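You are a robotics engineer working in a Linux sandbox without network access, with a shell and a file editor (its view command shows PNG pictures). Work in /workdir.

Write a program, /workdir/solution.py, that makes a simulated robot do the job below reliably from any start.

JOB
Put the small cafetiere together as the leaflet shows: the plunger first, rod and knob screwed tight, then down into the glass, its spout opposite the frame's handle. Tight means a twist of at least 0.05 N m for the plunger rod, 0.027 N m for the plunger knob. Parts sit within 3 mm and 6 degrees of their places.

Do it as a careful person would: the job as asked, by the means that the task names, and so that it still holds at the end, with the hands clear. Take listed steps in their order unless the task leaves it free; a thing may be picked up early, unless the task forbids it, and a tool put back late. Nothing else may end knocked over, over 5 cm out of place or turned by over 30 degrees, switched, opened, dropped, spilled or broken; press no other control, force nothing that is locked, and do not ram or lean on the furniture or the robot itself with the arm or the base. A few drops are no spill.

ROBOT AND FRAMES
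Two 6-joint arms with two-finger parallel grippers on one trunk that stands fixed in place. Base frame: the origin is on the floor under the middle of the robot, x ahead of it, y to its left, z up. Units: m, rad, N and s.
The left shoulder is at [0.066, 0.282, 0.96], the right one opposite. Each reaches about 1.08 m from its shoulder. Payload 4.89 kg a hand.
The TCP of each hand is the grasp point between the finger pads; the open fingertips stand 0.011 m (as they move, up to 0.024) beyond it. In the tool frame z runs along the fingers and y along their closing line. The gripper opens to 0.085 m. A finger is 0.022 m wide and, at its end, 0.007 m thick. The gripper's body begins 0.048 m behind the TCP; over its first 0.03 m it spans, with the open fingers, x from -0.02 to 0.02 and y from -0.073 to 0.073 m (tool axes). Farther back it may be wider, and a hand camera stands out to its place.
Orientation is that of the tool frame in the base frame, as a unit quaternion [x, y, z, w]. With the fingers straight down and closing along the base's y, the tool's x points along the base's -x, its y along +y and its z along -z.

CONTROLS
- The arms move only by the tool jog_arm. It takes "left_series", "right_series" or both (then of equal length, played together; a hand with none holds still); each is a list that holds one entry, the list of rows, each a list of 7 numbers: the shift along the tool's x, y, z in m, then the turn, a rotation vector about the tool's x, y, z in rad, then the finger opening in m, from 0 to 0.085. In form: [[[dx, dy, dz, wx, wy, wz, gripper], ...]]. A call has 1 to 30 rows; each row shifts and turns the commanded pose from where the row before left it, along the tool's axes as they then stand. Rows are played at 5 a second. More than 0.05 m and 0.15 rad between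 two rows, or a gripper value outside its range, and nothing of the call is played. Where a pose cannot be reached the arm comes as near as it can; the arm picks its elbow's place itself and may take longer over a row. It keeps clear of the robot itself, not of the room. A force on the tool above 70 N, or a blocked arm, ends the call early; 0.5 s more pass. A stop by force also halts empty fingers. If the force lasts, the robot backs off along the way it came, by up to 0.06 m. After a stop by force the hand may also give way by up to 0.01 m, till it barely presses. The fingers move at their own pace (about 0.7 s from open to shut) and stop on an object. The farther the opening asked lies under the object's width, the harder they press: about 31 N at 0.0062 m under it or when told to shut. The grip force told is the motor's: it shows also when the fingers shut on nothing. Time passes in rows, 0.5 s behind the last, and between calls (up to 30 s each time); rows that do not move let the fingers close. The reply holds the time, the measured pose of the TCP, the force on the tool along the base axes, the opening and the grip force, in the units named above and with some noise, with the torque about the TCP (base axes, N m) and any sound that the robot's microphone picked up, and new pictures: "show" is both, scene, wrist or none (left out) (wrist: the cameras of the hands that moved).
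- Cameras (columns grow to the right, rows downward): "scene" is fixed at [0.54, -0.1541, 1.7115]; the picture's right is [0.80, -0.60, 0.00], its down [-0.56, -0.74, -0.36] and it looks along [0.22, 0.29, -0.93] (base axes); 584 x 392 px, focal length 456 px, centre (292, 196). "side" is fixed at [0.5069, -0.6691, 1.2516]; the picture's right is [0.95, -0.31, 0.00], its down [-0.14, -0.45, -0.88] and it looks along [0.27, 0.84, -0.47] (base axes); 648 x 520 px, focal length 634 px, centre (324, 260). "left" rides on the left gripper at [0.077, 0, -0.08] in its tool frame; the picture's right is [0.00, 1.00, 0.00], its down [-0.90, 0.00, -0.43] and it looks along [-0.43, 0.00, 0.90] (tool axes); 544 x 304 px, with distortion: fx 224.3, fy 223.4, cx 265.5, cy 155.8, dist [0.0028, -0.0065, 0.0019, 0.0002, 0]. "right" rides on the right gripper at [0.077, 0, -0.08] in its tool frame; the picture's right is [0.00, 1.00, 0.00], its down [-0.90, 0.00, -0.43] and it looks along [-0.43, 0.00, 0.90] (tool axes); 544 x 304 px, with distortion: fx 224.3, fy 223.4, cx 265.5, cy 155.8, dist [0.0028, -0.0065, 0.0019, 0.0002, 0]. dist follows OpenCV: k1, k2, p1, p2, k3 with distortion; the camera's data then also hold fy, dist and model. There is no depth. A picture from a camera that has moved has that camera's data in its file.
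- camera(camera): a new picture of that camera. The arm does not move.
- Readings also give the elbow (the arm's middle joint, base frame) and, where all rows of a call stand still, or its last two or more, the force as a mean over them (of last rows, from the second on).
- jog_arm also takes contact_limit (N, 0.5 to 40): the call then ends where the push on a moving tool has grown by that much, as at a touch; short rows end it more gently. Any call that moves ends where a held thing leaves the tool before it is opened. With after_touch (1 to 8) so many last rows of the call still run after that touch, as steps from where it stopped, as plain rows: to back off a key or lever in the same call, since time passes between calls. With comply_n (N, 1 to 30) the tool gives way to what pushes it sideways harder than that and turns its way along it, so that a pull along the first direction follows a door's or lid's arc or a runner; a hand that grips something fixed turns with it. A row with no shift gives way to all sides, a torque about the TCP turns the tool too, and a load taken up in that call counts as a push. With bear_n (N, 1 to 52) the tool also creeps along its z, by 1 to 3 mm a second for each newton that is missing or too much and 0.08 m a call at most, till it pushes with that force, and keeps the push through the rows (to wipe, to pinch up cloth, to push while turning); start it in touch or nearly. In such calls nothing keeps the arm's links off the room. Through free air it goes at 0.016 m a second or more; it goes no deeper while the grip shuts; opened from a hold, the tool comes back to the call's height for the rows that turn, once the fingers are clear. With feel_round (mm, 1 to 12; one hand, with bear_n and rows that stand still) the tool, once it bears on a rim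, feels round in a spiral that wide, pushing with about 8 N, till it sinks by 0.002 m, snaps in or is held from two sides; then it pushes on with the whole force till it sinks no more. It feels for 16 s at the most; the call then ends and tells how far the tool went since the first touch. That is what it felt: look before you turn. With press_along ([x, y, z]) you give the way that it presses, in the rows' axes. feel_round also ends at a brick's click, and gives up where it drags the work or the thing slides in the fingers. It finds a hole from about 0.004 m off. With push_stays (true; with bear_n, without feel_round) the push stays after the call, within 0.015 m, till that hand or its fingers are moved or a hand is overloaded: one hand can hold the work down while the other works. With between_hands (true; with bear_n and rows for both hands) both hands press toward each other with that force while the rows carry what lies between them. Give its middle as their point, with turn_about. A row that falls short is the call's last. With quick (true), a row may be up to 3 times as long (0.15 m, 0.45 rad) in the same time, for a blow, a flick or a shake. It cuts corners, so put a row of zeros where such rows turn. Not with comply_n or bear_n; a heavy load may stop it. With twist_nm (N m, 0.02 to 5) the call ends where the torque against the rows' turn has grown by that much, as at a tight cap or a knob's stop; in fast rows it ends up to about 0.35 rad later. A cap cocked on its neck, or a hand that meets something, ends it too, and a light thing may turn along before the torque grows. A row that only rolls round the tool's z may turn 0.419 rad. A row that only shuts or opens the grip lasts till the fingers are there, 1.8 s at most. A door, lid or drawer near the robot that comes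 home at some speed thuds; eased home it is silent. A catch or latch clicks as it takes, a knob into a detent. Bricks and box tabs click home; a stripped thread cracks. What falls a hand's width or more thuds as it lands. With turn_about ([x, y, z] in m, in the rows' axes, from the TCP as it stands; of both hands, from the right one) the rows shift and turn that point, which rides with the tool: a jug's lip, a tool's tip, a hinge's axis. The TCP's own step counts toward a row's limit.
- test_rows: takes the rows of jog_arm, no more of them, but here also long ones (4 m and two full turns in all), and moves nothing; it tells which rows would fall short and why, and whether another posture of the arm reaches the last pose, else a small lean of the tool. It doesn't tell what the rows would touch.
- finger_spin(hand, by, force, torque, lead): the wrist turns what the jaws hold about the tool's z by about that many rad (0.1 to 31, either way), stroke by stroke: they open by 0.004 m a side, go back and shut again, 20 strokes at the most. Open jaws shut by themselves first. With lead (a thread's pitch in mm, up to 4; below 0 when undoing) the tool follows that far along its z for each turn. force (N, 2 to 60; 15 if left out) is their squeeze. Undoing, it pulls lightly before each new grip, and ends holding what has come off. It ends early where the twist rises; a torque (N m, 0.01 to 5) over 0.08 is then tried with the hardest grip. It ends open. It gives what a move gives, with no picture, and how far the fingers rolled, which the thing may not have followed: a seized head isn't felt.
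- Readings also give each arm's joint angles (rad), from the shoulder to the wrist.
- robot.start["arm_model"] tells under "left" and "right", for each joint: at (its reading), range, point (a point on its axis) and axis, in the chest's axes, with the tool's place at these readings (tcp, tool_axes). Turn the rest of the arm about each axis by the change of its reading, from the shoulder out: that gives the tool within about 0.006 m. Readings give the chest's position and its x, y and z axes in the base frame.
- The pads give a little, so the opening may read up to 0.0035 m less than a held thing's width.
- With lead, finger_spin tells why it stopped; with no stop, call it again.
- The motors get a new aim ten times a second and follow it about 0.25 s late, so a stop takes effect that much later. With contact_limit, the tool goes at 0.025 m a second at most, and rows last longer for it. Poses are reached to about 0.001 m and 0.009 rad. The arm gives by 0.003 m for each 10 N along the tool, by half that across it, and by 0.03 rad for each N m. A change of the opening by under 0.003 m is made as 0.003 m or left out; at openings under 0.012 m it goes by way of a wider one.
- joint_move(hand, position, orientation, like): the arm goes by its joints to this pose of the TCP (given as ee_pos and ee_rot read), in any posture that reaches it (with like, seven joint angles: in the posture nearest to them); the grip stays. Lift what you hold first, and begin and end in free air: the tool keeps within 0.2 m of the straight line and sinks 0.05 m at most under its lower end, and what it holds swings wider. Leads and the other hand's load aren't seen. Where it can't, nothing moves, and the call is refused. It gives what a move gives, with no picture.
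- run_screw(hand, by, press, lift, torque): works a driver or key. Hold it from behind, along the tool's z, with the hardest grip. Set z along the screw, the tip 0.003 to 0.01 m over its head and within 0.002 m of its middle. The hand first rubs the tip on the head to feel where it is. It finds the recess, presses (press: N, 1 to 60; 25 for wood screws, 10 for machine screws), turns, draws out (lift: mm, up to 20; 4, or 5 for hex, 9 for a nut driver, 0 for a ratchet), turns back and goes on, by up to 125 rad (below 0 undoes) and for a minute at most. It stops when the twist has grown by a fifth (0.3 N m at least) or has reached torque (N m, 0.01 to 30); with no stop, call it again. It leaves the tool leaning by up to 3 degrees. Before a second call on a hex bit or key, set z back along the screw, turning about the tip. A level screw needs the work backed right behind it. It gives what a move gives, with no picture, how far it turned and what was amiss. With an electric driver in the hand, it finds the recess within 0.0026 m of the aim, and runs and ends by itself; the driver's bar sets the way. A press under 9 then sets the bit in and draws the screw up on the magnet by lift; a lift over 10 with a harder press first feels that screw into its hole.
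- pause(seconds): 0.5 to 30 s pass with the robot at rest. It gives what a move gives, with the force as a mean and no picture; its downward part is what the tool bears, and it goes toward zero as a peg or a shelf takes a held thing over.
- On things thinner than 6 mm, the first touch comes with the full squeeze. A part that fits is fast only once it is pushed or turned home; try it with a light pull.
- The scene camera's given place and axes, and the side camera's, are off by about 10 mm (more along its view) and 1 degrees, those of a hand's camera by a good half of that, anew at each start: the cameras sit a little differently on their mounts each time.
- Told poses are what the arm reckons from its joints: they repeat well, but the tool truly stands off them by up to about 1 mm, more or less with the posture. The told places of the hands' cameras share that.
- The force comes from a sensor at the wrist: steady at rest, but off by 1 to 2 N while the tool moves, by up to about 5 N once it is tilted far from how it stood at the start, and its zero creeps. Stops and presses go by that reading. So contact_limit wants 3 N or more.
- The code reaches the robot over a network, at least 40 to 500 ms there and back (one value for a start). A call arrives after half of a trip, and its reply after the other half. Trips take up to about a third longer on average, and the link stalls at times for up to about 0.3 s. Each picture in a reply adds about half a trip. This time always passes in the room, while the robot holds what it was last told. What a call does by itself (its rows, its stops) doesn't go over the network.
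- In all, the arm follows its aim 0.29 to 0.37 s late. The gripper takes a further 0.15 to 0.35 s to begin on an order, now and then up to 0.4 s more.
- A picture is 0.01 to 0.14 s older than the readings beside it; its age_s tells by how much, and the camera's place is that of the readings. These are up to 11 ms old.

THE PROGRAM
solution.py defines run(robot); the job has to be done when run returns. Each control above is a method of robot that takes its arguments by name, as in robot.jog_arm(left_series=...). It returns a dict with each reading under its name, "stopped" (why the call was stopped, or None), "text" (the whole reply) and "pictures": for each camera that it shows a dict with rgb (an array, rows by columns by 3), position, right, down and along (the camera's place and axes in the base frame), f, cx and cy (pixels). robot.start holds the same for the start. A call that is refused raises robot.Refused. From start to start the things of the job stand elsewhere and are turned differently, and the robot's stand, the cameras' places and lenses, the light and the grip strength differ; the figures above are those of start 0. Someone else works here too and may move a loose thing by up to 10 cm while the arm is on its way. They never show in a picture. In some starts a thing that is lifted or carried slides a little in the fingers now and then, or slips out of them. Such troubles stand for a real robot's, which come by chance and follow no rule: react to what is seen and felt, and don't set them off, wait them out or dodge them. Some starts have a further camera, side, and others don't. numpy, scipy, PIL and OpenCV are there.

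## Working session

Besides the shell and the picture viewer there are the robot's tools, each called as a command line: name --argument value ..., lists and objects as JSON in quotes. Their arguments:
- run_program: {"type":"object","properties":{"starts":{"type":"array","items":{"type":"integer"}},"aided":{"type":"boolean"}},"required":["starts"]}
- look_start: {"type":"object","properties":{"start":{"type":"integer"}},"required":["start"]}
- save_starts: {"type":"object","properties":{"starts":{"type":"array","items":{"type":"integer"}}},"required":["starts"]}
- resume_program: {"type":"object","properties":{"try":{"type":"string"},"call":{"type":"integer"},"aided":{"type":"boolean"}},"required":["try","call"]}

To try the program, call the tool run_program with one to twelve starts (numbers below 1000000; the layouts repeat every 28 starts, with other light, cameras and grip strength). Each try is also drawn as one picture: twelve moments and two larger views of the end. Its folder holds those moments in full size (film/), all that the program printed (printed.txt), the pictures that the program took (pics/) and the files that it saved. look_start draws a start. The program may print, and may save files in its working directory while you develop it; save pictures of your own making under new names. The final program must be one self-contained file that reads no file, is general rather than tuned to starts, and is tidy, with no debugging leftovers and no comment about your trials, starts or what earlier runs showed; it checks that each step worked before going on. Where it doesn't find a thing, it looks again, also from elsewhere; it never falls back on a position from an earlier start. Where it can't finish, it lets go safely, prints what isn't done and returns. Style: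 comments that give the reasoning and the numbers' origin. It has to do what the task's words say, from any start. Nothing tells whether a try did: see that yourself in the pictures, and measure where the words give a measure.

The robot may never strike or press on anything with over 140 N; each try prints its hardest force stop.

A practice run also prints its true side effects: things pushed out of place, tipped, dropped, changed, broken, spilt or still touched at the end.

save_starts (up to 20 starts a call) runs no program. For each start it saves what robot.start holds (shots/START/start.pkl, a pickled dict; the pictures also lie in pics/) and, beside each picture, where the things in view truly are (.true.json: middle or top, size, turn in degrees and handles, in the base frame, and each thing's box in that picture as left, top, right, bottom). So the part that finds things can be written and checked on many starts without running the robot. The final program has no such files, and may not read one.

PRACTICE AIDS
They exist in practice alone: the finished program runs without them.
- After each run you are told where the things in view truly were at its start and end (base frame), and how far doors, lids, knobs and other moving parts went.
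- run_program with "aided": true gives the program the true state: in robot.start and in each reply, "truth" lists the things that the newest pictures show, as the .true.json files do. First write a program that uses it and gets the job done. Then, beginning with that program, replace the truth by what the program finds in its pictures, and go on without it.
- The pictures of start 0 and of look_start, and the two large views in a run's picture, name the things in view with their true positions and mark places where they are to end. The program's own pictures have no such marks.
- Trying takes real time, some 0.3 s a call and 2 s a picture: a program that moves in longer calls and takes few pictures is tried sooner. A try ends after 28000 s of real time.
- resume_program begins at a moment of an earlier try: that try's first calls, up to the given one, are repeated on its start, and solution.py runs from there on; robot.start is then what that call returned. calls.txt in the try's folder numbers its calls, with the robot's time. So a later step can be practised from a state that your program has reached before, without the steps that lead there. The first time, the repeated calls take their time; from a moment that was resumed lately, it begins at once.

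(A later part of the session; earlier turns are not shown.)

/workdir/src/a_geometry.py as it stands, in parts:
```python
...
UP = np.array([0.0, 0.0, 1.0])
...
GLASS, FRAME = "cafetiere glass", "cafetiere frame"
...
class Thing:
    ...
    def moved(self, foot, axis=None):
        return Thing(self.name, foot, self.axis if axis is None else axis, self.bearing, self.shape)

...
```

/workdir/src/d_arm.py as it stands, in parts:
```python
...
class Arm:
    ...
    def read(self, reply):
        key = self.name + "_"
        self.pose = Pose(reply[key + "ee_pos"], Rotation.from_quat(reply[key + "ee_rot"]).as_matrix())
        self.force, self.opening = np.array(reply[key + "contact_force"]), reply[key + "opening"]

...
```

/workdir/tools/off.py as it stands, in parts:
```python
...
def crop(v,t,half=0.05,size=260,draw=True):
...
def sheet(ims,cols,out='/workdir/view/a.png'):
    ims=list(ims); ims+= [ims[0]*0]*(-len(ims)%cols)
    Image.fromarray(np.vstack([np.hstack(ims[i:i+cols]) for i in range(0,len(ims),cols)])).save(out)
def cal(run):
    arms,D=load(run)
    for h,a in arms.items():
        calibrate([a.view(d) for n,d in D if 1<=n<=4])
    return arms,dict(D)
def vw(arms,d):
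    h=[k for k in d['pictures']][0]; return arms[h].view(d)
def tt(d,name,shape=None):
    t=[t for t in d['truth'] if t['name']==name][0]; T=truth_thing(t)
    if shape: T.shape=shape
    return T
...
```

```bash
cd /workdir; cat src/e_plan.py dev/log.py tools/lg.sh tools/off.py tools/sub.py
```

```text
# ---------------------------------------------------------------- grips and ways

class Grip:
    """How a part is taken (mm). low: the fingers' lowest corner over its foot. width: what the
    opening then reads. wide: the opening on the way there. pitches: the leans of the hand that
    may be used, best first. deep: how far up the pads it lies, where not at their very end."""

    def __init__(self, low, width, wide, pitches, deep=0):
        self.low, self.width, self.wide, self.deep = np.array([low, width, wide, deep]) / 1000
        self.pitches = pitches
        self.shut = max(self.width - 0.007, 0.0) if self.width > 0.03 else 0.0   # 6.2 mm under: full force

    def hold(self, thing, pitch):
        axis = UP @ tool_axes(0, pitch)
        # A pitched pad is lowest at one corner, so the part goes near that corner.
        corner = 0.0 if self.deep else 0.011 * np.sign(pitch)
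        touch = np.array([np.clip(0.03 * pitch, -0.007, 0.007) * (not self.deep), 0, fingertip(self.width) - self.deep])
        low = max(self.low, TABLE + 0.0006 - thing.foot[2]) + (touch[0] - corner) * axis[0]
        return Hold(thing, touch - low * axis, axis)


DISC = Grip(-4, 58.8, 69, (0, -0.2, 0.2, -0.4, 0.4, 0.6))
GRIPS = {
    CROSS: Grip(9, 5, 22, (0, -0.3, 0.3, -0.55, 0.55, 0.7)),
    FINE: DISC, COARSE: DISC, SPIRAL: DISC,
    ROD: Grip(102, 6, 30, (0, 0.18, -0.18, 0.35)),
    # With a pitch of 0.55 the rod passes the palm, and the lid can be led all the way down.
    STRAINER: Grip(17.5, 18.7, 40, (0.55, 0.7, 0, -0.3, 0.3, -0.55)),
    DOME: Grip(15.5, 22.3, 42, (0.55, 0.7, 0, -0.3, 0.3, -0.55)),
    KNOB: Grip(3, 24, 42, (0, -0.3, 0.3, -0.55, 0.55, 0.7)),
    # From above the pads would meet the lid; from the side they take the glass under it and over the frame.
    GLASS: Grip(103, 67, 85, (0.95, 1.15), deep=13),
}
# Grips on the standing plunger. The rod's thin shaft slips in the pads at 0.05 N m, its socket holds 0.08.
SOCKET = Grip(23, 12.7, 28, (0.68, 0.6))
BY_KNOB = Grip(161, 24, 42, (0, -0.3, 0.3, 0.55, -0.55, 0.78))
HEADINGS = np.radians(np.arange(0, 360, 15))


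class Planner:
    """Chooses hands, grips and ways that are within reach and clear of everything."""

    def __init__(self, arms, bench):
        self.arms, self.bench = arms, bench

    def room(self, arm, pose, opening, ignore=(), load=None):
        """The least clearance of hand, arm and load at this pose; below zero where out of reach."""
        reached, _, _, links = arm.posture(pose)
        if not reached:
            return -1.0
        hand = gripper_points(round(opening, 3))
        # The hand's body and its camera are known only to about 6 mm; the arm's links are 0.1 thick.
        points = pose.world(hand) - UP * 0.006 * (hand[:, 2:] < -0.04)
        if load:
            points = np.vstack([points, pose.world(load.skin())])
        return min(self.bench.clearance(points, ignore).min(), self.bench.clearance(links - 0.03 * UP).min() - 0.05)

    def above(self, pose, height, load=None):
        """The pose, raised until hand and load are over this height."""
        points = np.vstack([gripper_points(0.03), *([load.skin()] if load else [])])
        return pose.shifted(UP * max(height - pose.world(points)[:, 2].min(), 0))

    def aloft(self, pose, load=None):
        """The pose, raised over every part, so that it is safe even if one has been moved."""
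        tops = [t.top for name, t in self.bench.things.items() if not load or name != load.thing.name]
        return self.above(pose, max(tops) + 0.015, load)

    def costs(self, arm, hold, grip, place, ignore, swing=0.0, load=None):
        """For each heading, how awkward it is to have the part at this place (inf: impossible).
        swing is how far the hand must be able to turn clockwise from there."""
        costs = np.full(len(HEADINGS), np.inf)
        for i, heading in enumerate(HEADINGS):
            pose = hold.pose(place.foot, heading, place.axis)
            if arm.reaches(self.aloft(pose, load).shifted(0.005 * UP)):
                room = self.room(arm, pose, grip.wide, ignore)
                if room > 0.004:
                    costs[i] = 0.03 / min(room, 0.03) + 0.1 * abs(arm.posture(pose)[2])
        turns = int(np.ceil(swing / HEADINGS[1]))
        return np.max([np.roll(costs, k) for k in range(turns + 1)], axis=0)

    def transfer(self, thing, grip, target, onto=None, swing=0.0):
        """The best arm, hold and two headings to take the thing and bring it to the target.
        If the target has a bearing, the thing is turned as near to it as the arm allows."""
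        best, least = None, np.inf
        for arm, (rank, pitch) in itertools.product(self.arms, enumerate(grip.pitches)):
            if 0.5 * rank + 2 > least:
                continue
            hold = grip.hold(thing, pitch)
            take = self.costs(arm, hold, grip, thing, [thing.name], swing if target is thing else 0, hold)
            put = take if target is thing else self.costs(arm, hold, grip, target, [thing.name, onto], swing, hold)
            change = HEADINGS - HEADINGS[:, None]
            if target is not thing and target.bearing is not None:
                miss = np.maximum(np.abs(wrap(thing.bearing + change - target.bearing)) - HEADINGS[1] / 2, 0)
                extra = 6 * (miss > 0) + 2 * miss
                put = np.max([put, np.roll(put, 1), np.roll(put, -1)], axis=0)     # room to trim the heading
                if apart(thing.foot, target.foot) < 0.01:          # turned on the spot, through all the headings between
                    for (i, j), angle in np.ndenumerate(wrap(change)):
                        between = np.linspace(0, angle, len(HEADINGS)) / HEADINGS[1]
                        extra[i, j] += take[(i + between.round().astype(int)) % len(HEADINGS)].max()
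            else:
                extra = 0.1 * np.abs(wrap(change))
            total = take[:, None] + put + extra + 0.5 * rank
            i, j = np.unravel_index(total.argmin(), total.shape)
            if total[i, j] < least:
                best, least = (arm, hold, HEADINGS[i], HEADINGS[j]), total[i, j]
        if best is None:
            raise Trouble(f"no hand can get at the {thing.name}")
        return best

    def route(self, arm, goal):
        """Poses that lead the hand straight up, across over all the parts, and down to the goal."""
        start, end = (self.aloft(pose, arm.hold) for pose in (arm.told, goal))
        while not arm.reaches(start) and start.tcp[2] > arm.told.tcp[2]:
            start = start.shifted(-0.005 * UP)
        ways = [[start, end]]
        for back in (0.1, 0.2):            # nearer to the robot there is room to turn the hand
            ways.append([start, *(p.shifted(back * unit(level(arm.base - p.tcp, 0) * (1, 1, 0)) + 0.01 * UP)
                                  for p in (start, end)), end])
        ignore = [arm.hold.thing.name] if arm.hold else []
        for way in ways:
            poses = [p for a, b in zip(way, way[1:]) for p in arm.line(a, b)]
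            if all(self.room(arm, pose, max(arm.gap, 0.04), ignore, arm.hold) > 0.004 for pose in poses):
                return [p for p, before in zip([*way, goal], [arm.told, *way])
                        if np.linalg.norm(p.tcp - before.tcp) + np.abs(p.tool - before.tool).sum() > 1e-3]
        raise Trouble(f"the {arm.name} hand has no clear way")

    def viewpoint(self, arm, pose, thing):
        """The pose near this one, and as high, from which the camera sees most of the thing."""
        view = arm.preview()
        seen = thing.moved(view.tcp + view.tool @ ((thing.foot - pose.tcp) @ pose.tool), view.tool @ (thing.axis @ pose.tool))
        ahead = unit(np.cross(pose.tool[:, 1], UP))
        shifts = [a * ahead + b * np.cross(UP, ahead) for a in np.arange(-0.12, 0.061, 0.03) for b in (0, -0.05, 0.05, -0.1, 0.1)]
        merits = [view.share(seen, view.tool @ (shift @ pose.tool)) - 3 * np.linalg.norm(shift) for shift in shifts]
        ignore = [arm.hold.thing.name] if arm.hold else []
        for i in np.argsort(merits)[::-1]:
            ends = [pose.shifted(shifts[i]), self.aloft(pose.shifted(shifts[i]), arm.hold)]
            if all(self.room(arm, p, arm.gap, ignore, arm.hold) > 0.012 for p in [*ends, pose.shifted(shifts[i] / 2)]):
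                return ends[0]
        return pose

    def free_spot(self, thing):
        """A place for the thing with room all round, where both hands can work on it."""
        spots = GRID[::4, ::4].reshape(-1, 3) + UP * TABLE
        spots = np.vstack([level(thing.foot, TABLE), spots[(spots[:, 0] < 0.95) & (np.abs(spots[:, 1]) < 0.4)]])
        near, far = np.sort([np.hypot(*(spots - arm.base).T[:2]) for arm in self.arms], axis=0)
        low, high = (self.bench.clearance(spots + UP * z, [thing.name]) for z in (0.001, 0.07))
        # An upright hand reaches 0.87 from its shoulder's axis at the knob's height, a pitched one 0.97.
        inside = spots[:, 0] - self.bench.front
        merit = (np.minimum(low, 0.07) + 0.5 * np.minimum(high, 0.13) + 0.5 * np.minimum(inside, 0.1)
                 - 0.5 * np.maximum(far - 0.86, 0) - (low < 0.05) - (near > 0.86) - (far > 0.96) - (inside < 0.055))
        merit[0] += 0.025 * (thing.foot[2] < TABLE + 0.001)         # leaving it where it is saves a move
        return spots[merit.argmax()]

# ---- development only: log every call, keep every reply with pictures
import pickle, time, sys, traceback
class Spy:
    def __init__(s, robot):
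        s.r = robot; s.start = robot.start; s.Refused = robot.Refused; s.n = 0; s.f = open('log.txt', 'w'); s.t = 0; s.T0 = time.time(); s.truth = {}
        s.keep(robot.start)
    def keep(s, r):
        s.t = r.get('time', s.t)
        for t in r.get('truth') or []: s.truth[t['name']] = t
        if r.get('pictures'):
            d = dict(r); d['pictures'] = {k: v for k, v in r['pictures'].items() if k in ('left', 'right')}
            pickle.dump(d, open(f'v{s.n:03d}.pkl', 'wb'))
    def note(s, *a):
        print(f'[{s.n} t{s.t:.0f} w{time.time()-s.T0:.0f}]', *a, file=s.f, flush=True)
    def __getattr__(s, name):
        def call(**k):
            s.n += 1
            r = getattr(s.r, name)(**k); s.keep(r)
            hs = [h for h in ('left', 'right') if h + '_series' in k]
            opts = {a: b for a, b in k.items() if 'series' not in a}
            s.note('   ', name, opts, *[f"{h[0]} n{len(k.get(h+'_series',[[]])[0])} p{r[h+'_ee_pos']} F{r[h+'_contact_force']} Tz{r[h+'_wrist_torque'][2]} op{r[h+'_opening']} q7 {r[h+'_joint angles'][6]}" for h in hs], (r.get('stopped') or '')[:260], {a: b for a, b in r.items() if 'sound' in a} or '')
            return r
        return call
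def _err(self, t):
    T = self.robot.truth.get(t.name)
    if not T: return None
    c = np.array(T['centre'][:2], float)
    if t.name == FRAME: c -= 0.023 * np.array([np.cos(np.radians(T['yaw'])), np.sin(np.radians(T['yaw']))])
    return (np.r_[t.foot[:2] - c, t.foot[2] - T['foot_top_z'][0]] * 1e3).round(1)
Job.err = _err
def _note(self, *a):
    self.robot.note(*a)
    if a[0] == 'TROUBLE':
        self.troubles = getattr(self, 'troubles', 0) + 1
        if self.troubles > 7: raise KeyError('too many troubles')
Job.note = _note
def _extra(self, text):
    if not hasattr(self, 'rng'): self.rng = np.random.default_rng(int(self.robot.start['pictures']['left']['rgb'].sum()))
    return EXTRA and (text == 'end' or text.startswith('set the glass') or self.rng.random() < 0.2)
EXTRA = True
Job.extra = _extra
def _inhand(self, arm):
    v = View(arm.picture, arm); t = arm.hold.part(arm.pose); x, y, z = v.tool.T; touch = v.tcp + z * (fingertip(v.opening) - 0.005); o = np.zeros(3)
    fr = np.array([np.r_[0.003 * x, o], np.r_[0.003 * z, o], np.r_[0.0003 * y, o], 0.08 * np.r_[np.cross(y, t.foot - touch), y], 0.01 * np.r_[np.cross(x, t.foot - touch), x]])
    g = fit(t, [v], fr)
    self.note('   inhand', t.name, round(g.support, 2), ((g.foot - t.foot) * 1e3).round(1), round(np.cross(t.axis, g.axis) @ y, 3), 'err', self.err(t), 'tilt', self.robot.truth.get(t.name, {}).get('tilt'), 'op', arm.opening)
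Job.inhand = _inhand
_read = Arm.read
def _rd(self, reply):
    _read(self, reply)
    if hasattr(self, 'told') and not reply.get('stopped'):
        a = rotvec(self.told.tool.T @ self.pose.tool); d = self.pose.tcp - self.told.tcp
        if np.linalg.norm(a) > 0.012 or np.hypot(*d[:2]) > 0.003: self.robot.note('      drift', (d * 1e3).round(1), a.round(3))
Arm.read = _rd
_run = run
def run(robot):
    spy = Spy(robot)
    try: _run(spy)
    except Exception:
        spy.note(traceback.format_exc()); print('CRASH', traceback.format_exc().splitlines()[-1])
#!/bin/bash
# lg.sh run start from to [pattern to drop]
awk -v a=$3 -v b=$4 '{n=substr($1,2)+0} n>=a&&n<=b' /workdir/runs/$1_start$2/log.txt | grep -v "${5:-zzzz}" | sed -e "s/jog_arm//; s/ w[0-9]*\]/]/; s/ \+/ /g; s/'turn_about': \[[^]]*\]/TA/; s/stopped in row/STOP/; s/: the force on the tool changed.*//; s/'contact_limit'/CL/; s/{'show': 'wrist'}/PIC/; s/ q7 [-0-9.]*//; s/{} //; s/cafetiere //g; s/plunger //g" | cut -c1-${W:-150}
"""offline helpers: load the sources and saved replies"""
import glob,pickle,sys,time
import numpy as np
from PIL import Image
for f in sorted(glob.glob('/workdir/src/[a-y]_*.py')): exec(compile(open(f).read(),f,'exec'))
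np.set_printoptions(precision=2,suppress=True,linewidth=200)
class FakeRobot:
    def __init__(s,d): s.start=d
def load(run):
    """-> arms, [(call number, reply)]"""
    D=[(int(f[-7:-4]),pickle.load(open(f,'rb'))) for f in sorted(glob.glob(run+'/v*.pkl'))]
    return {h:Arm(FakeRobot(D[0][1]),h) for h in('left','right')},D
def truths(D):
    T={}
    for _,d in D: T.update({t['name']:t for t in d.get('truth',[])})
    return T
def truth_thing(t):
    c=np.array(t['centre'],float)
    if t['name']==FRAME: c[:2]-=0.023*np.array([np.cos(np.radians(t['yaw'])),np.sin(np.radians(t['yaw']))])*FRAMEOFF
    return Thing(t['name'],[c[0],c[1],t['foot_top_z'][0]])
FRAMEOFF=1
def crop(v,t,half=0.05,size=260,draw=True):
    c=v.project(t.world([0,0,t.shape.profile[:,1].mean()])); d=(t.foot-v.eye)@v.axes[:,2]; r=max(half,t.shape.height*.5)/d*224*1.15
    s=size/(2*r); M=np.array([[s,0,size/2-s*c[0]],[0,s,size/2-s*c[1]]])
    g=(255*(v.rgb/255)**.75)*(0.6+0.4*v.free[...,None])
    im=cv2.warpAffine(g,M,(size,size),flags=cv2.INTER_CUBIC).clip(0,255).astype(np.uint8)
    if draw:
        for p in v.outline(t)[1]:
            q=(M[:,:2]@p+M[:,2]); cv2.circle(im,(int(q[0]*8),int(q[1]*8)),6,(255,0,255),-1,cv2.LINE_AA,3)
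    return im
def sheet(ims,cols,out='/workdir/view/a.png'):
    ims=list(ims); ims+= [ims[0]*0]*(-len(ims)%cols)
    Image.fromarray(np.vstack([np.hstack(ims[i:i+cols]) for i in range(0,len(ims),cols)])).save(out)
def cal(run):
    arms,D=load(run)
    for h,a in arms.items():
        calibrate([a.view(d) for n,d in D if 1<=n<=4])
    return arms,dict(D)
def vw(arms,d):
    h=[k for k in d['pictures']][0]; return arms[h].view(d)
def tt(d,name,shape=None):
    t=[t for t in d['truth'] if t['name']==name][0]; T=truth_thing(t)
    if shape: T.shape=shape
    return T
import re
ORDER=[FINE,COARSE,SPIRAL,ROD,STRAINER,DOME,KNOB]
def looks(run):
    """(name, fitted list, view, reply) of each look of a run"""
    arms,D=cal(run); out=[]
    for l in open(run+'/log.txt'):
        m=re.match(r'\[(\d+) .*?\] look (.*) moved',l)
        if m and int(m[1]) in D:
            d=D[int(m[1])]; T={t['name']:t for t in truths([(n,x) for n,x in D.items() if n<=int(m[1])]).values()}
            c=np.array(T[CROSS]['centre'])
            fitted=[n for n in ORDER if apart(T[n]['centre'],c)<0.006 and T[n]['foot_top_z'][0]-T[CROSS]['foot_top_z'][0]<SEATS[n]+0.008]
            out.append(dict(n=int(m[1]),name=m[2],fitted=fitted,view=vw(arms,d),T=T,run=run))
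    return out
def stack(fitted): return functools.reduce(lambda s,p:s.carrying(SHAPES[p],SEATS[p]),fitted,SHAPES[CROSS])
def thing(L):
    t=truth_thing(L['T'][L['name']])
    if L['name']==CROSS: t.shape=stack(L['fitted'])
    if L['name']==GLASS and apart(L['T'][CROSS]['centre'],t.foot)<0.01: t.shape=FILLED
    return t
def sub(p,pairs):
    s=open(p).read()
    for a,b in pairs:
        if isinstance(a,tuple):
            i=s.index(a[0]); j=s.index(a[1],i) if a[1] else len(s); s=s[:i]+b+s[j:]
        else:
            assert s.count(a)==1,(p,a,s.count(a)); s=s.replace(a,b)
    open(p,'w').write(s)
```

```bash
cd /workdir; for s in 48 52; do echo "== $s"; grep -n "TROUBLE" runs/018_start$s/log.txt | head -3; done; grep -v "jog_arm\|neighbour\|drift" runs/018_start48/log.txt | tail -22 | cut -c1-220; echo; grep -v "jog_arm\|neighbour\|drift" runs/018_start52/log.txt | tail -22 | cut -c1-220
```

```text
== 48
490:[297 t704 w3536] TROUBLE the cafetiere frame is not where it was
504:[305 t729 w3611] TROUBLE the cafetiere frame is not where it was
518:[313 t755 w3690] TROUBLE the cafetiere frame is not where it was
== 52
294:[178 t366 w1620] TROUBLE the lid strainer is not where it was
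312:[188 t398 w1714] TROUBLE the lid strainer is not where it was
327:[196 t425 w1816] TROUBLE the lid strainer is not where it was
[302 t720 w3588]    bearing cafetiere frame 141.5 0.74 was 140.3 true 141.0
[302 t720 w3588] STEP set the glass into the frame, spout opposite the handle
[305 t729 w3611] look cafetiere frame moved [-0.7 -1.5  0. ] sup 0.26 share 1.0 err [-2.  -1.5  0. ]
[305 t729 w3611] TROUBLE the cafetiere frame is not where it was
[310 t745 w3662] survey [] cafetiereg[-1.  -0.8  0. ]0.42 cafetieref[-1.   0.1  0. ]0.28
[310 t745 w3662]    bearing cafetiere glass 205.0 0.79 was 204.8 true 204.0
[310 t745 w3662]    bearing cafetiere frame 141.6 0.74 was 141.5 true 141.0
[310 t745 w3662] STEP set the glass into the frame, spout opposite the handle
[313 t755 w3690] look cafetiere frame moved [-1.1 -2.6  0. ] sup 0.24 share 1.0 err [-2.1 -2.5  0. ]
[313 t755 w3690] TROUBLE the cafetiere frame is not where it was
[318 t771 w3737] survey [] cafetiereg[-1.1 -0.8  0. ]0.41 cafetieref[-1.3  0.1  0. ]0.29
[318 t771 w3737]    bearing cafetiere glass 205.3 0.8 was 205.0 true 204.0
[318 t771 w3737]    bearing cafetiere frame 141.5 0.74 was 141.6 true 141.0
[318 t771 w3737] STEP set the glass into the frame, spout opposite the handle
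[321 t780 w3761] look cafetiere frame moved [ 0.8 -1.5  0. ] sup 0.25 share 1.0 err [-0.4 -1.3  0. ]
[321 t780 w3761] TROUBLE the cafetiere frame is not where it was
[326 t796 w3804] survey [] cafetiereg[-1.2 -0.9  0. ]0.41 cafetieref[-1.3 -1.2  0. ]0.26
[326 t796 w3804]    bearing cafetiere glass 205.6 0.79 was 205.3 true 204.0
[326 t796 w3804]    bearing cafetiere frame 140.7 0.74 was 141.5 true 141.0
[326 t796 w3804] STEP set the glass into the frame, spout opposite the handle
[329 t804 w3825] look cafetiere frame moved [-0.7  0.9  0. ] sup 0.25 share 1.0 err [-2.1 -0.3  0. ]
[329 t804 w3825] TROUBLE the cafetiere frame is not where it was

[188 t398 w1714] TROUBLE the lid strainer is not where it was
[193 t413 w1774] survey [] cross plae[-0.9  1.1  0. ]0.39 cafetieref[-1.2  0.6  0. ]0.38 plunger ko[-0.9  1.4  0. ]0.70 lid straie[-1.1  1.3  0. ]0.43 domed lid[-0.3  0.5  0. ]0.63 cafetiereg[0. 1. 0.]0.40
[193 t413 w1774]    bearing cafetiere glass 6.6 0.51 was 6.4 true 6.0
[193 t413 w1774]    bearing cafetiere frame 259.1 0.69 was 258.4 true 259.0
[193 t413 w1774] STEP put the lid strainer on
[193 t413 w1775] take lid strainer left pitch 0.55 [300. 345.]
[196 t425 w1816] look lid strainer moved [-0.7  5.2  0. ] sup 0.28 share 1.0 err [-1.8  6.6  0. ]
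[196 t425 w1816] TROUBLE the lid strainer is not where it was
[201 t440 w1872] survey [] cross plae[-0.7  1.4  0. ]0.36 cafetieref[-0.9  0.4  0. ]0.42 plunger ko[-0.9  1.2  0. ]0.69 lid straie[-1.   1.3  0. ]0.43 domed lid[-0.6  0.5  0. ]0.63 cafetiereg[0.2 1.1 0. ]0.41
[201 t440 w1872]    bearing cafetiere glass 6.3 0.51 was 6.6 true 6.0
[201 t440 w1872]    bearing cafetiere frame 259.1 0.69 was 259.1 true 259.0
[201 t440 w1872] STEP put the lid strainer on
[201 t440 w1872] take lid strainer left pitch 0.55 [300. 345.]
[204 t452 w1910] look lid strainer moved [-0.7  5.   0. ] sup 0.28 share 1.0 err [-1.6  6.3  0. ]
[204 t452 w1910] TROUBLE the lid strainer is not where it was
[209 t467 w1967] survey [] cross plae[-1.   1.6  0. ]0.37 cafetieref[-0.7  0.5  0. ]0.43 plunger ko[-1.4  1.3  0. ]0.65 lid straie[-1.3  1.2  0. ]0.45 domed lid[-0.7  0.5  0. ]0.67 cafetiereg[-0.1  1.2  0. ]0.43
[209 t467 w1967]    bearing cafetiere glass 6.2 0.51 was 6.3 true 6.0
[209 t467 w1967]    bearing cafetiere frame 258.6 0.68 was 259.1 true 259.0
[209 t467 w1967] STEP put the lid strainer on
[209 t467 w1967] take lid strainer left pitch 0.55 [300. 345.]
[212 t481 w2005] look lid strainer moved [-0.7  5.   0. ] sup 0.28 share 1.0 err [-2.   6.2  0. ]
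[212 t481 w2005] TROUBLE the lid strainer is not where it was
```

```bash
cd /workdir; for s in 28 29 37 41 45 49; do echo "== $s"; grep  "bearing\|glass miss\|look cafetiere\|take cafetiere\|STEP set\|STEP lower" runs/018_start$s/log.txt | sed -e 's/ w[0-9]*\]/]/; s/cafetiere //g; s/ \+/ /g' | tail -24| cut -c1-120; done
```

```text
== 28
[302 t709] STEP lower the plunger into the glass
[314 t732] look glass moved [ 1.2 -1. 0. ] sup 0.4 share 1.0 err [-0.1 -1.8 0. ]
[314 t732] bearing glass 313.9 0.18 was 311.2 true 312.0
[316 t735] look glass moved [0.1 0.1 0. ] sup 0.41 share 1.0 err [ 0.1 -1.8 0. ]
[316 t735] bearing glass 313.4 0.17 was 311.2 true 312.0
[325 t757] look glass moved [ 0.6 -0.1 0. ] sup 0.6 share 0.96 err [ 0.6 -1.9 0. ]
[325 t757] bearing glass -0.0 0.0 was 311.2 true 312.0
[330 t774] bearing glass 303.3 0.15 was 311.2 true 312.0
[330 t774] bearing frame 63.5 0.65 was 63.9 true 63.0
[330 t774] STEP set the glass into the frame, spout opposite the handle
[333 t785] look frame moved [-1.1 0.3 0. ] sup 0.44 share 1.0 err [-0.8 -0.3 0. ]
[333 t785] bearing frame 62.1 0.75 was 63.5 true 63.0
[333 t785] glass miss -69.1 False
[333 t785] take glass left pitch 0.95 [ 15. 300.]
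[335 t790] look glass moved [1.1 0.7 0. ] sup 0.4 share 0.7 err [ 0.3 -0.8 0. ]
[337 t793] look glass moved [1. 1.1 0. ] sup 0.36 share 0.7 err [ 0.3 -0.4 0. ]
[345 t809] look frame moved [1. 0. 0.] sup 0.32 share 1.0 err [ 0.2 -0.3 0. ]
[347 t812] look frame moved [0.6 0.3 0. ] sup 0.32 share 1.0 err [-0.2 -0.1 0. ]
[356 t834] look glass moved [ 0.2 -1.4 0. ] sup 0.4 share 1.0 err [-0.8 -0.3 0. ]
[356 t834] bearing glass 183.5 0.03 was 242.1 true 242.0
[356 t834] bearing frame 63.5 0.84 was 62.1 true 63.0
[356 t834] glass miss 1.3 True
[361 t849] bearing glass 241.5 0.54 was 242.1 true 242.0
[361 t849] bearing frame 64.9 0.59 was 63.5 true 63.0
== 29
[345 t739] bearing glass 188.0 0.93 was 188.2 true 189.0
[345 t739] bearing frame 210.0 0.76 was 209.6 true 209.0
[345 t739] STEP set the glass into the frame, spout opposite the handle
[348 t748] look frame moved [ 0.7 -0.5 0. ] sup 0.47 share 1.0 err [-0.3 0.1 0. ]
[348 t748] bearing frame 204.4 0.71 was 210.0 true 209.0
[348 t748] glass miss -163.6 False
[348 t748] take glass left pitch 0.95 [ 75. 315.]
[350 t753] look glass moved [0.9 1.3 0. ] sup 0.44 share 0.69 err [0.2 0.7 0. ]
[352 t755] look glass moved [1.1 1.2 0. ] sup 0.45 share 0.68 err [0.4 0.6 0. ]
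[359 t770] look frame moved [-2.7 1.1 0. ] sup 0.29 share 0.92 err [-3.1 1.1 0. ]
[361 t772] look frame moved [-0.4 0.3 0. ] sup 0.38 share 0.95 err [-0.8 0.4 0. ]
[370 t792] look glass moved [ 2.4 -0.6 0. ] sup 0.45 share 1.0 err [0.9 1.1 0. ]
[370 t792] bearing glass 183.8 0.05 was 53.0 true 55.0
[370 t792] bearing frame 202.9 0.75 was 204.4 true 208.0
[370 t792] glass miss -30.1 True
[370 t792] take glass left pitch 0.95 [ 15. 345.]
[372 t796] look glass moved [0.5 0.3 0. ] sup 0.43 share 0.69 err [1.4 1.4 0. ]
[374 t798] look glass moved [0.5 0.3 0. ] sup 0.43 share 0.68 err [1.4 1.4 0. ]
[385 t818] look glass moved [-0.3 0.4 0. ] sup 0.4 share 1.0 err [0.8 0.1 0. ]
[385 t818] bearing glass 182.4 0.05 was 22.9 true 24.0
[385 t818] bearing frame 203.5 0.72 was 202.9 true 208.0
[385 t818] glass miss 0.7 True
[390 t831] bearing glass 26.5 0.06 was 22.9 true 24.0
[390 t831] bearing frame 207.8 0.71 was 203.5 true 208.0
== 37
[311 t728] look frame moved [-2. -0.3 0. ] sup 0.33 share 1.0 err [-3.4 0. 0. ]
[311 t728] bearing frame 81.0 0.82 was 81.4 true 81.0
[311 t728] glass miss 16.2 False
[311 t728] take glass left pitch 0.95 [15. 30.]
[313 t732] look glass moved [ 0.9 -0.2 0. ] sup 0.4 share 0.71 err [-0.4 -0.8 0. ]
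[315 t735] look glass moved [ 1.2 -0.2 0. ] sup 0.42 share 0.7 err [-0.1 -0.8 0. ]
[323 t750] look frame moved [ 2.3 -1.5 0. ] sup 0.27 share 0.86 err [-1.2 -1.5 0. ]
[331 t774] bearing glass 245.4 0.92 was 244.9 true 245.0
[331 t774] bearing frame 81.8 0.63 was 81.0 true 81.0
[331 t774] STEP set the glass into the frame, spout opposite the handle
[334 t783] look frame moved [-2.3 -0.3 0. ] sup 0.33 share 1.0 err [-3.3 0. 0. ]
[334 t783] bearing frame 81.1 0.83 was 81.8 true 81.0
[334 t783] glass miss 15.7 False
[334 t783] take glass left pitch 0.95 [15. 30.]
[336 t788] look glass moved [ 1.3 -0.1 0. ] sup 0.4 share 0.71 err [-0.4 -0.4 0. ]
[338 t791] look glass moved [1.3 0. 0. ] sup 0.39 share 0.7 err [-0.3 -0.3 0. ]
[346 t806] look frame moved [ 2.2 -3. 0. ] sup 0.33 share 0.86 err [-1.1 -2.9 0. ]
[348 t810] look frame moved [0.9 1. 0. ] sup 0.35 share 1.0 err [-2.5 1.1 0. ]
[357 t831] look glass moved [ 1.2 -0.2 0. ] sup 0.4 share 1.0 err [-0.3 -1.7 0. ]
[357 t831] bearing glass 153.8 0.05 was 261.1 true 262.0
[357 t831] bearing frame 81.0 0.87 was 81.1 true 78.0
[357 t831] glass miss -0.0 True
[362 t846] bearing glass 260.2 0.64 was 261.1 true 262.0
[362 t846] bearing frame 80.0 0.47 was 81.0 true 78.0
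== 41
[313 t635] look glass moved [1.2 0.1 0. ] sup 0.4 share 1.0 err [-0.5 -0.3 0. ]
[313 t635] bearing glass 172.7 0.96 was 173.0 true 173.0
[318 t649] bearing glass 172.1 0.82 was 172.7 true 173.0
[318 t649] bearing frame 208.3 0.8 was 207.5 true 207.0
[318 t649] STEP set the glass into the frame, spout opposite the handle
[321 t658] look frame moved [ 0.4 -0.1 0. ] sup 0.39 share 0.89 err [-0.7 -0.2 0. ]
[321 t658] bearing frame 204.2 0.76 was 208.3 true 207.0
[321 t658] glass miss -147.9 False
[321 t658] take glass left pitch 0.95 [240. 60.]
[323 t664] look glass moved [ 0.7 -1. 0. ] sup 0.43 share 0.69 err [-0.9 -1.6 0. ]
[325 t667] look glass moved [ 0.6 -0.9 0. ] sup 0.43 share 0.68 err [-0.9 -1.6 0. ]
[334 t684] look frame moved [ 0.4 -1.4 0. ] sup 0.33 share 1.0 err [-0.3 -1.6 0. ]
[336 t687] look frame moved [ 0. -1.3 0. ] sup 0.34 share 1.0 err [-0.7 -1.5 0. ]
[345 t707] look glass moved [ 1.8 -0.2 0. ] sup 0.4 share 1.0 err [ 1.5 -1.6 0. ]
[345 t707] bearing frame 202.7 0.87 was 204.2 true 207.0
[345 t707] glass miss 15.6 True
[345 t707] take glass left pitch 0.95 [ 0. 15.]
[347 t710] look glass moved [ 0.7 -0.6 0. ] sup 0.38 share 0.69 err [ 0.4 -2. 0. ]
[349 t713] look glass moved [ 0.3 -0.1 0. ] sup 0.38 share 0.68 err [ 0.1 -1.5 0. ]
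[361 t733] look glass moved [ 3.1 -0.1 0. ] sup 0.43 share 1.0 err [ 2.1 -1.3 0. ]
[361 t733] bearing frame 203.0 0.86 was 202.7 true 208.0
[361 t733] glass miss 0.3 True
[366 t746] bearing glass 307.9 0.09 was 22.7 true 23.0
[366 t746] bearing frame 206.4 0.8 was 203.0 true 208.0
== 45
[302 t653] STEP lower the plunger into the glass
[314 t671] look glass moved [-1. 1.2 0. ] sup 0.51 share 1.0 err [-1.5 1.1 0. ]
[314 t671] bearing glass 120.1 0.06 was 162.0 true 162.0
[316 t674] look glass moved [-0.5 -0.1 0. ] sup 0.51 share 1.0 err [-1.9 1. 0. ]
[316 t674] bearing glass 119.5 0.07 was 162.0 true 162.0
[325 t693] look glass moved [ 0.8 -0.8 0. ] sup 0.56 share 1.0 err [-1.1 0.1 0. ]
[325 t693] bearing glass 162.6 0.95 was 162.0 true 162.0
[330 t707] bearing glass 163.0 0.68 was 162.6 true 162.0
[330 t707] bearing frame 246.8 0.76 was 246.9 true 247.0
[330 t707] STEP set the glass into the frame, spout opposite the handle
[333 t716] look frame moved [ 0.2 -1.4 0. ] sup 0.32 share 0.74 err [-2. -3.4 0. ]
[333 t716] bearing frame 244.7 0.86 was 246.8 true 247.0
[333 t716] glass miss -98.3 False
[333 t716] take glass left pitch 0.95 [105. 0.]
[336 t725] look glass moved [0.1 0. 0. ] sup 0.45 share 0.71 err [-1. 0.8 0. ]
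[338 t728] look glass moved [ 0.5 -0.1 0. ] sup 0.47 share 0.7 err [-0.6 0.7 0. ]
[346 t744] look frame moved [0.2 3.6 0. ] sup 0.33 share 1.0 err [-1.8 0.2 0. ]
[348 t746] look frame moved [1.5 2.5 0. ] sup 0.37 share 1.0 err [-0.5 -0.9 0. ]
[357 t766] look glass moved [-0.6 -0. 0. ] sup 0.41 share 1.0 err [0.2 0.3 0. ]
[357 t766] bearing glass 67.1 0.08 was 64.7 true 64.0
[357 t766] bearing frame 247.1 0.69 was 244.7 true 250.0
[357 t766] glass miss 2.4 True
[362 t781] bearing glass 64.8 0.21 was 64.7 true 64.0
[362 t781] bearing frame 248.1 0.72 was 247.1 true 250.0
== 49
[329 t738] look glass moved [0.3 0.4 0. ] sup 0.34 share 0.66 err [0. 1.4 0. ]
[331 t740] look glass moved [0.5 0.9 0. ] sup 0.38 share 0.64 err [0.2 2. 0. ]
[340 t759] look frame moved [ 0. -0.3 0. ] sup 0.33 share 0.98 err [-0.4 0.6 0. ]
[342 t762] look frame moved [1.3 1.6 0. ] sup 0.37 share 1.0 err [0.9 2.6 0. ]
[351 t783] look glass moved [ 1.6 -0.6 0. ] sup 0.37 share 1.0 err [ 0.9 -1.3 0. ]
[351 t783] bearing glass 236.9 0.16 was 218.5 true 218.0
[351 t783] bearing frame 155.2 0.57 was 349.9 true 348.0
[351 t783] glass miss 116.8 True
[351 t783] take glass right pitch 0.95 [330. 90.]
[354 t790] look glass moved [-0. -0.5 0. ] sup 0.37 share 0.65 err [ 0.9 -1.8 0. ]
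[356 t793] look glass moved [ 0.1 -0.4 0. ] sup 0.37 share 0.71 err [ 0.9 -1.7 0. ]
[368 t817] look glass moved [ 0.4 -1.7 0. ] sup 0.35 share 1.0 err [-0.1 -0.2 0. ]
[368 t817] bearing glass 217.7 0.05 was 335.2 true 334.0
[368 t817] bearing frame 190.6 0.51 was 155.2 true 350.0
[368 t817] glass miss 35.4 True
[368 t817] take glass right pitch 0.95 [15. 45.]
[370 t821] look glass moved [1.1 0.4 0. ] sup 0.47 share 0.64 err [1. 0.2 0. ]
[372 t824] look glass moved [1.3 0.4 0. ] sup 0.46 share 0.71 err [1.3 0.2 0. ]
[384 t844] look glass moved [-0.4 -1. 0. ] sup 0.35 share 1.0 err [ 0.9 -0.3 0. ]
[384 t844] bearing glass 223.8 0.07 was 10.6 true 9.0
[384 t844] bearing frame 191.3 0.51 was 190.6 true 351.0
[384 t844] glass miss 0.8 True
[389 t859] bearing glass 10.7 0.11 was 10.6 true 9.0
[389 t859] bearing frame 350.5 0.54 was 191.3 true 351.0
```

```bash
cd /workdir; cat > dev/w1.py <<'E'
exec(open('/workdir/tools/off.py').read())
ims=[]
for s,ns in ((48,(305,)),(29,(348,359,361)),(41,(321,336)),(45,(333,348)),(37,(334,346,348)),(49,(342,))):
    arms,D=cal(f'runs/018_start{s}')
    for n in ns:
        d=D[n]; v=vw(arms,d); t=tt(d,FRAME)
        t2=t.moved(t.foot-0.035*UP)
        ims.append(crop(v,t2,half=0.075,size=400,draw=False))
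sheet(ims,4)
E
OMP_NUM_THREADS=1 python dev/w1.py
```

```text
(no output)
```

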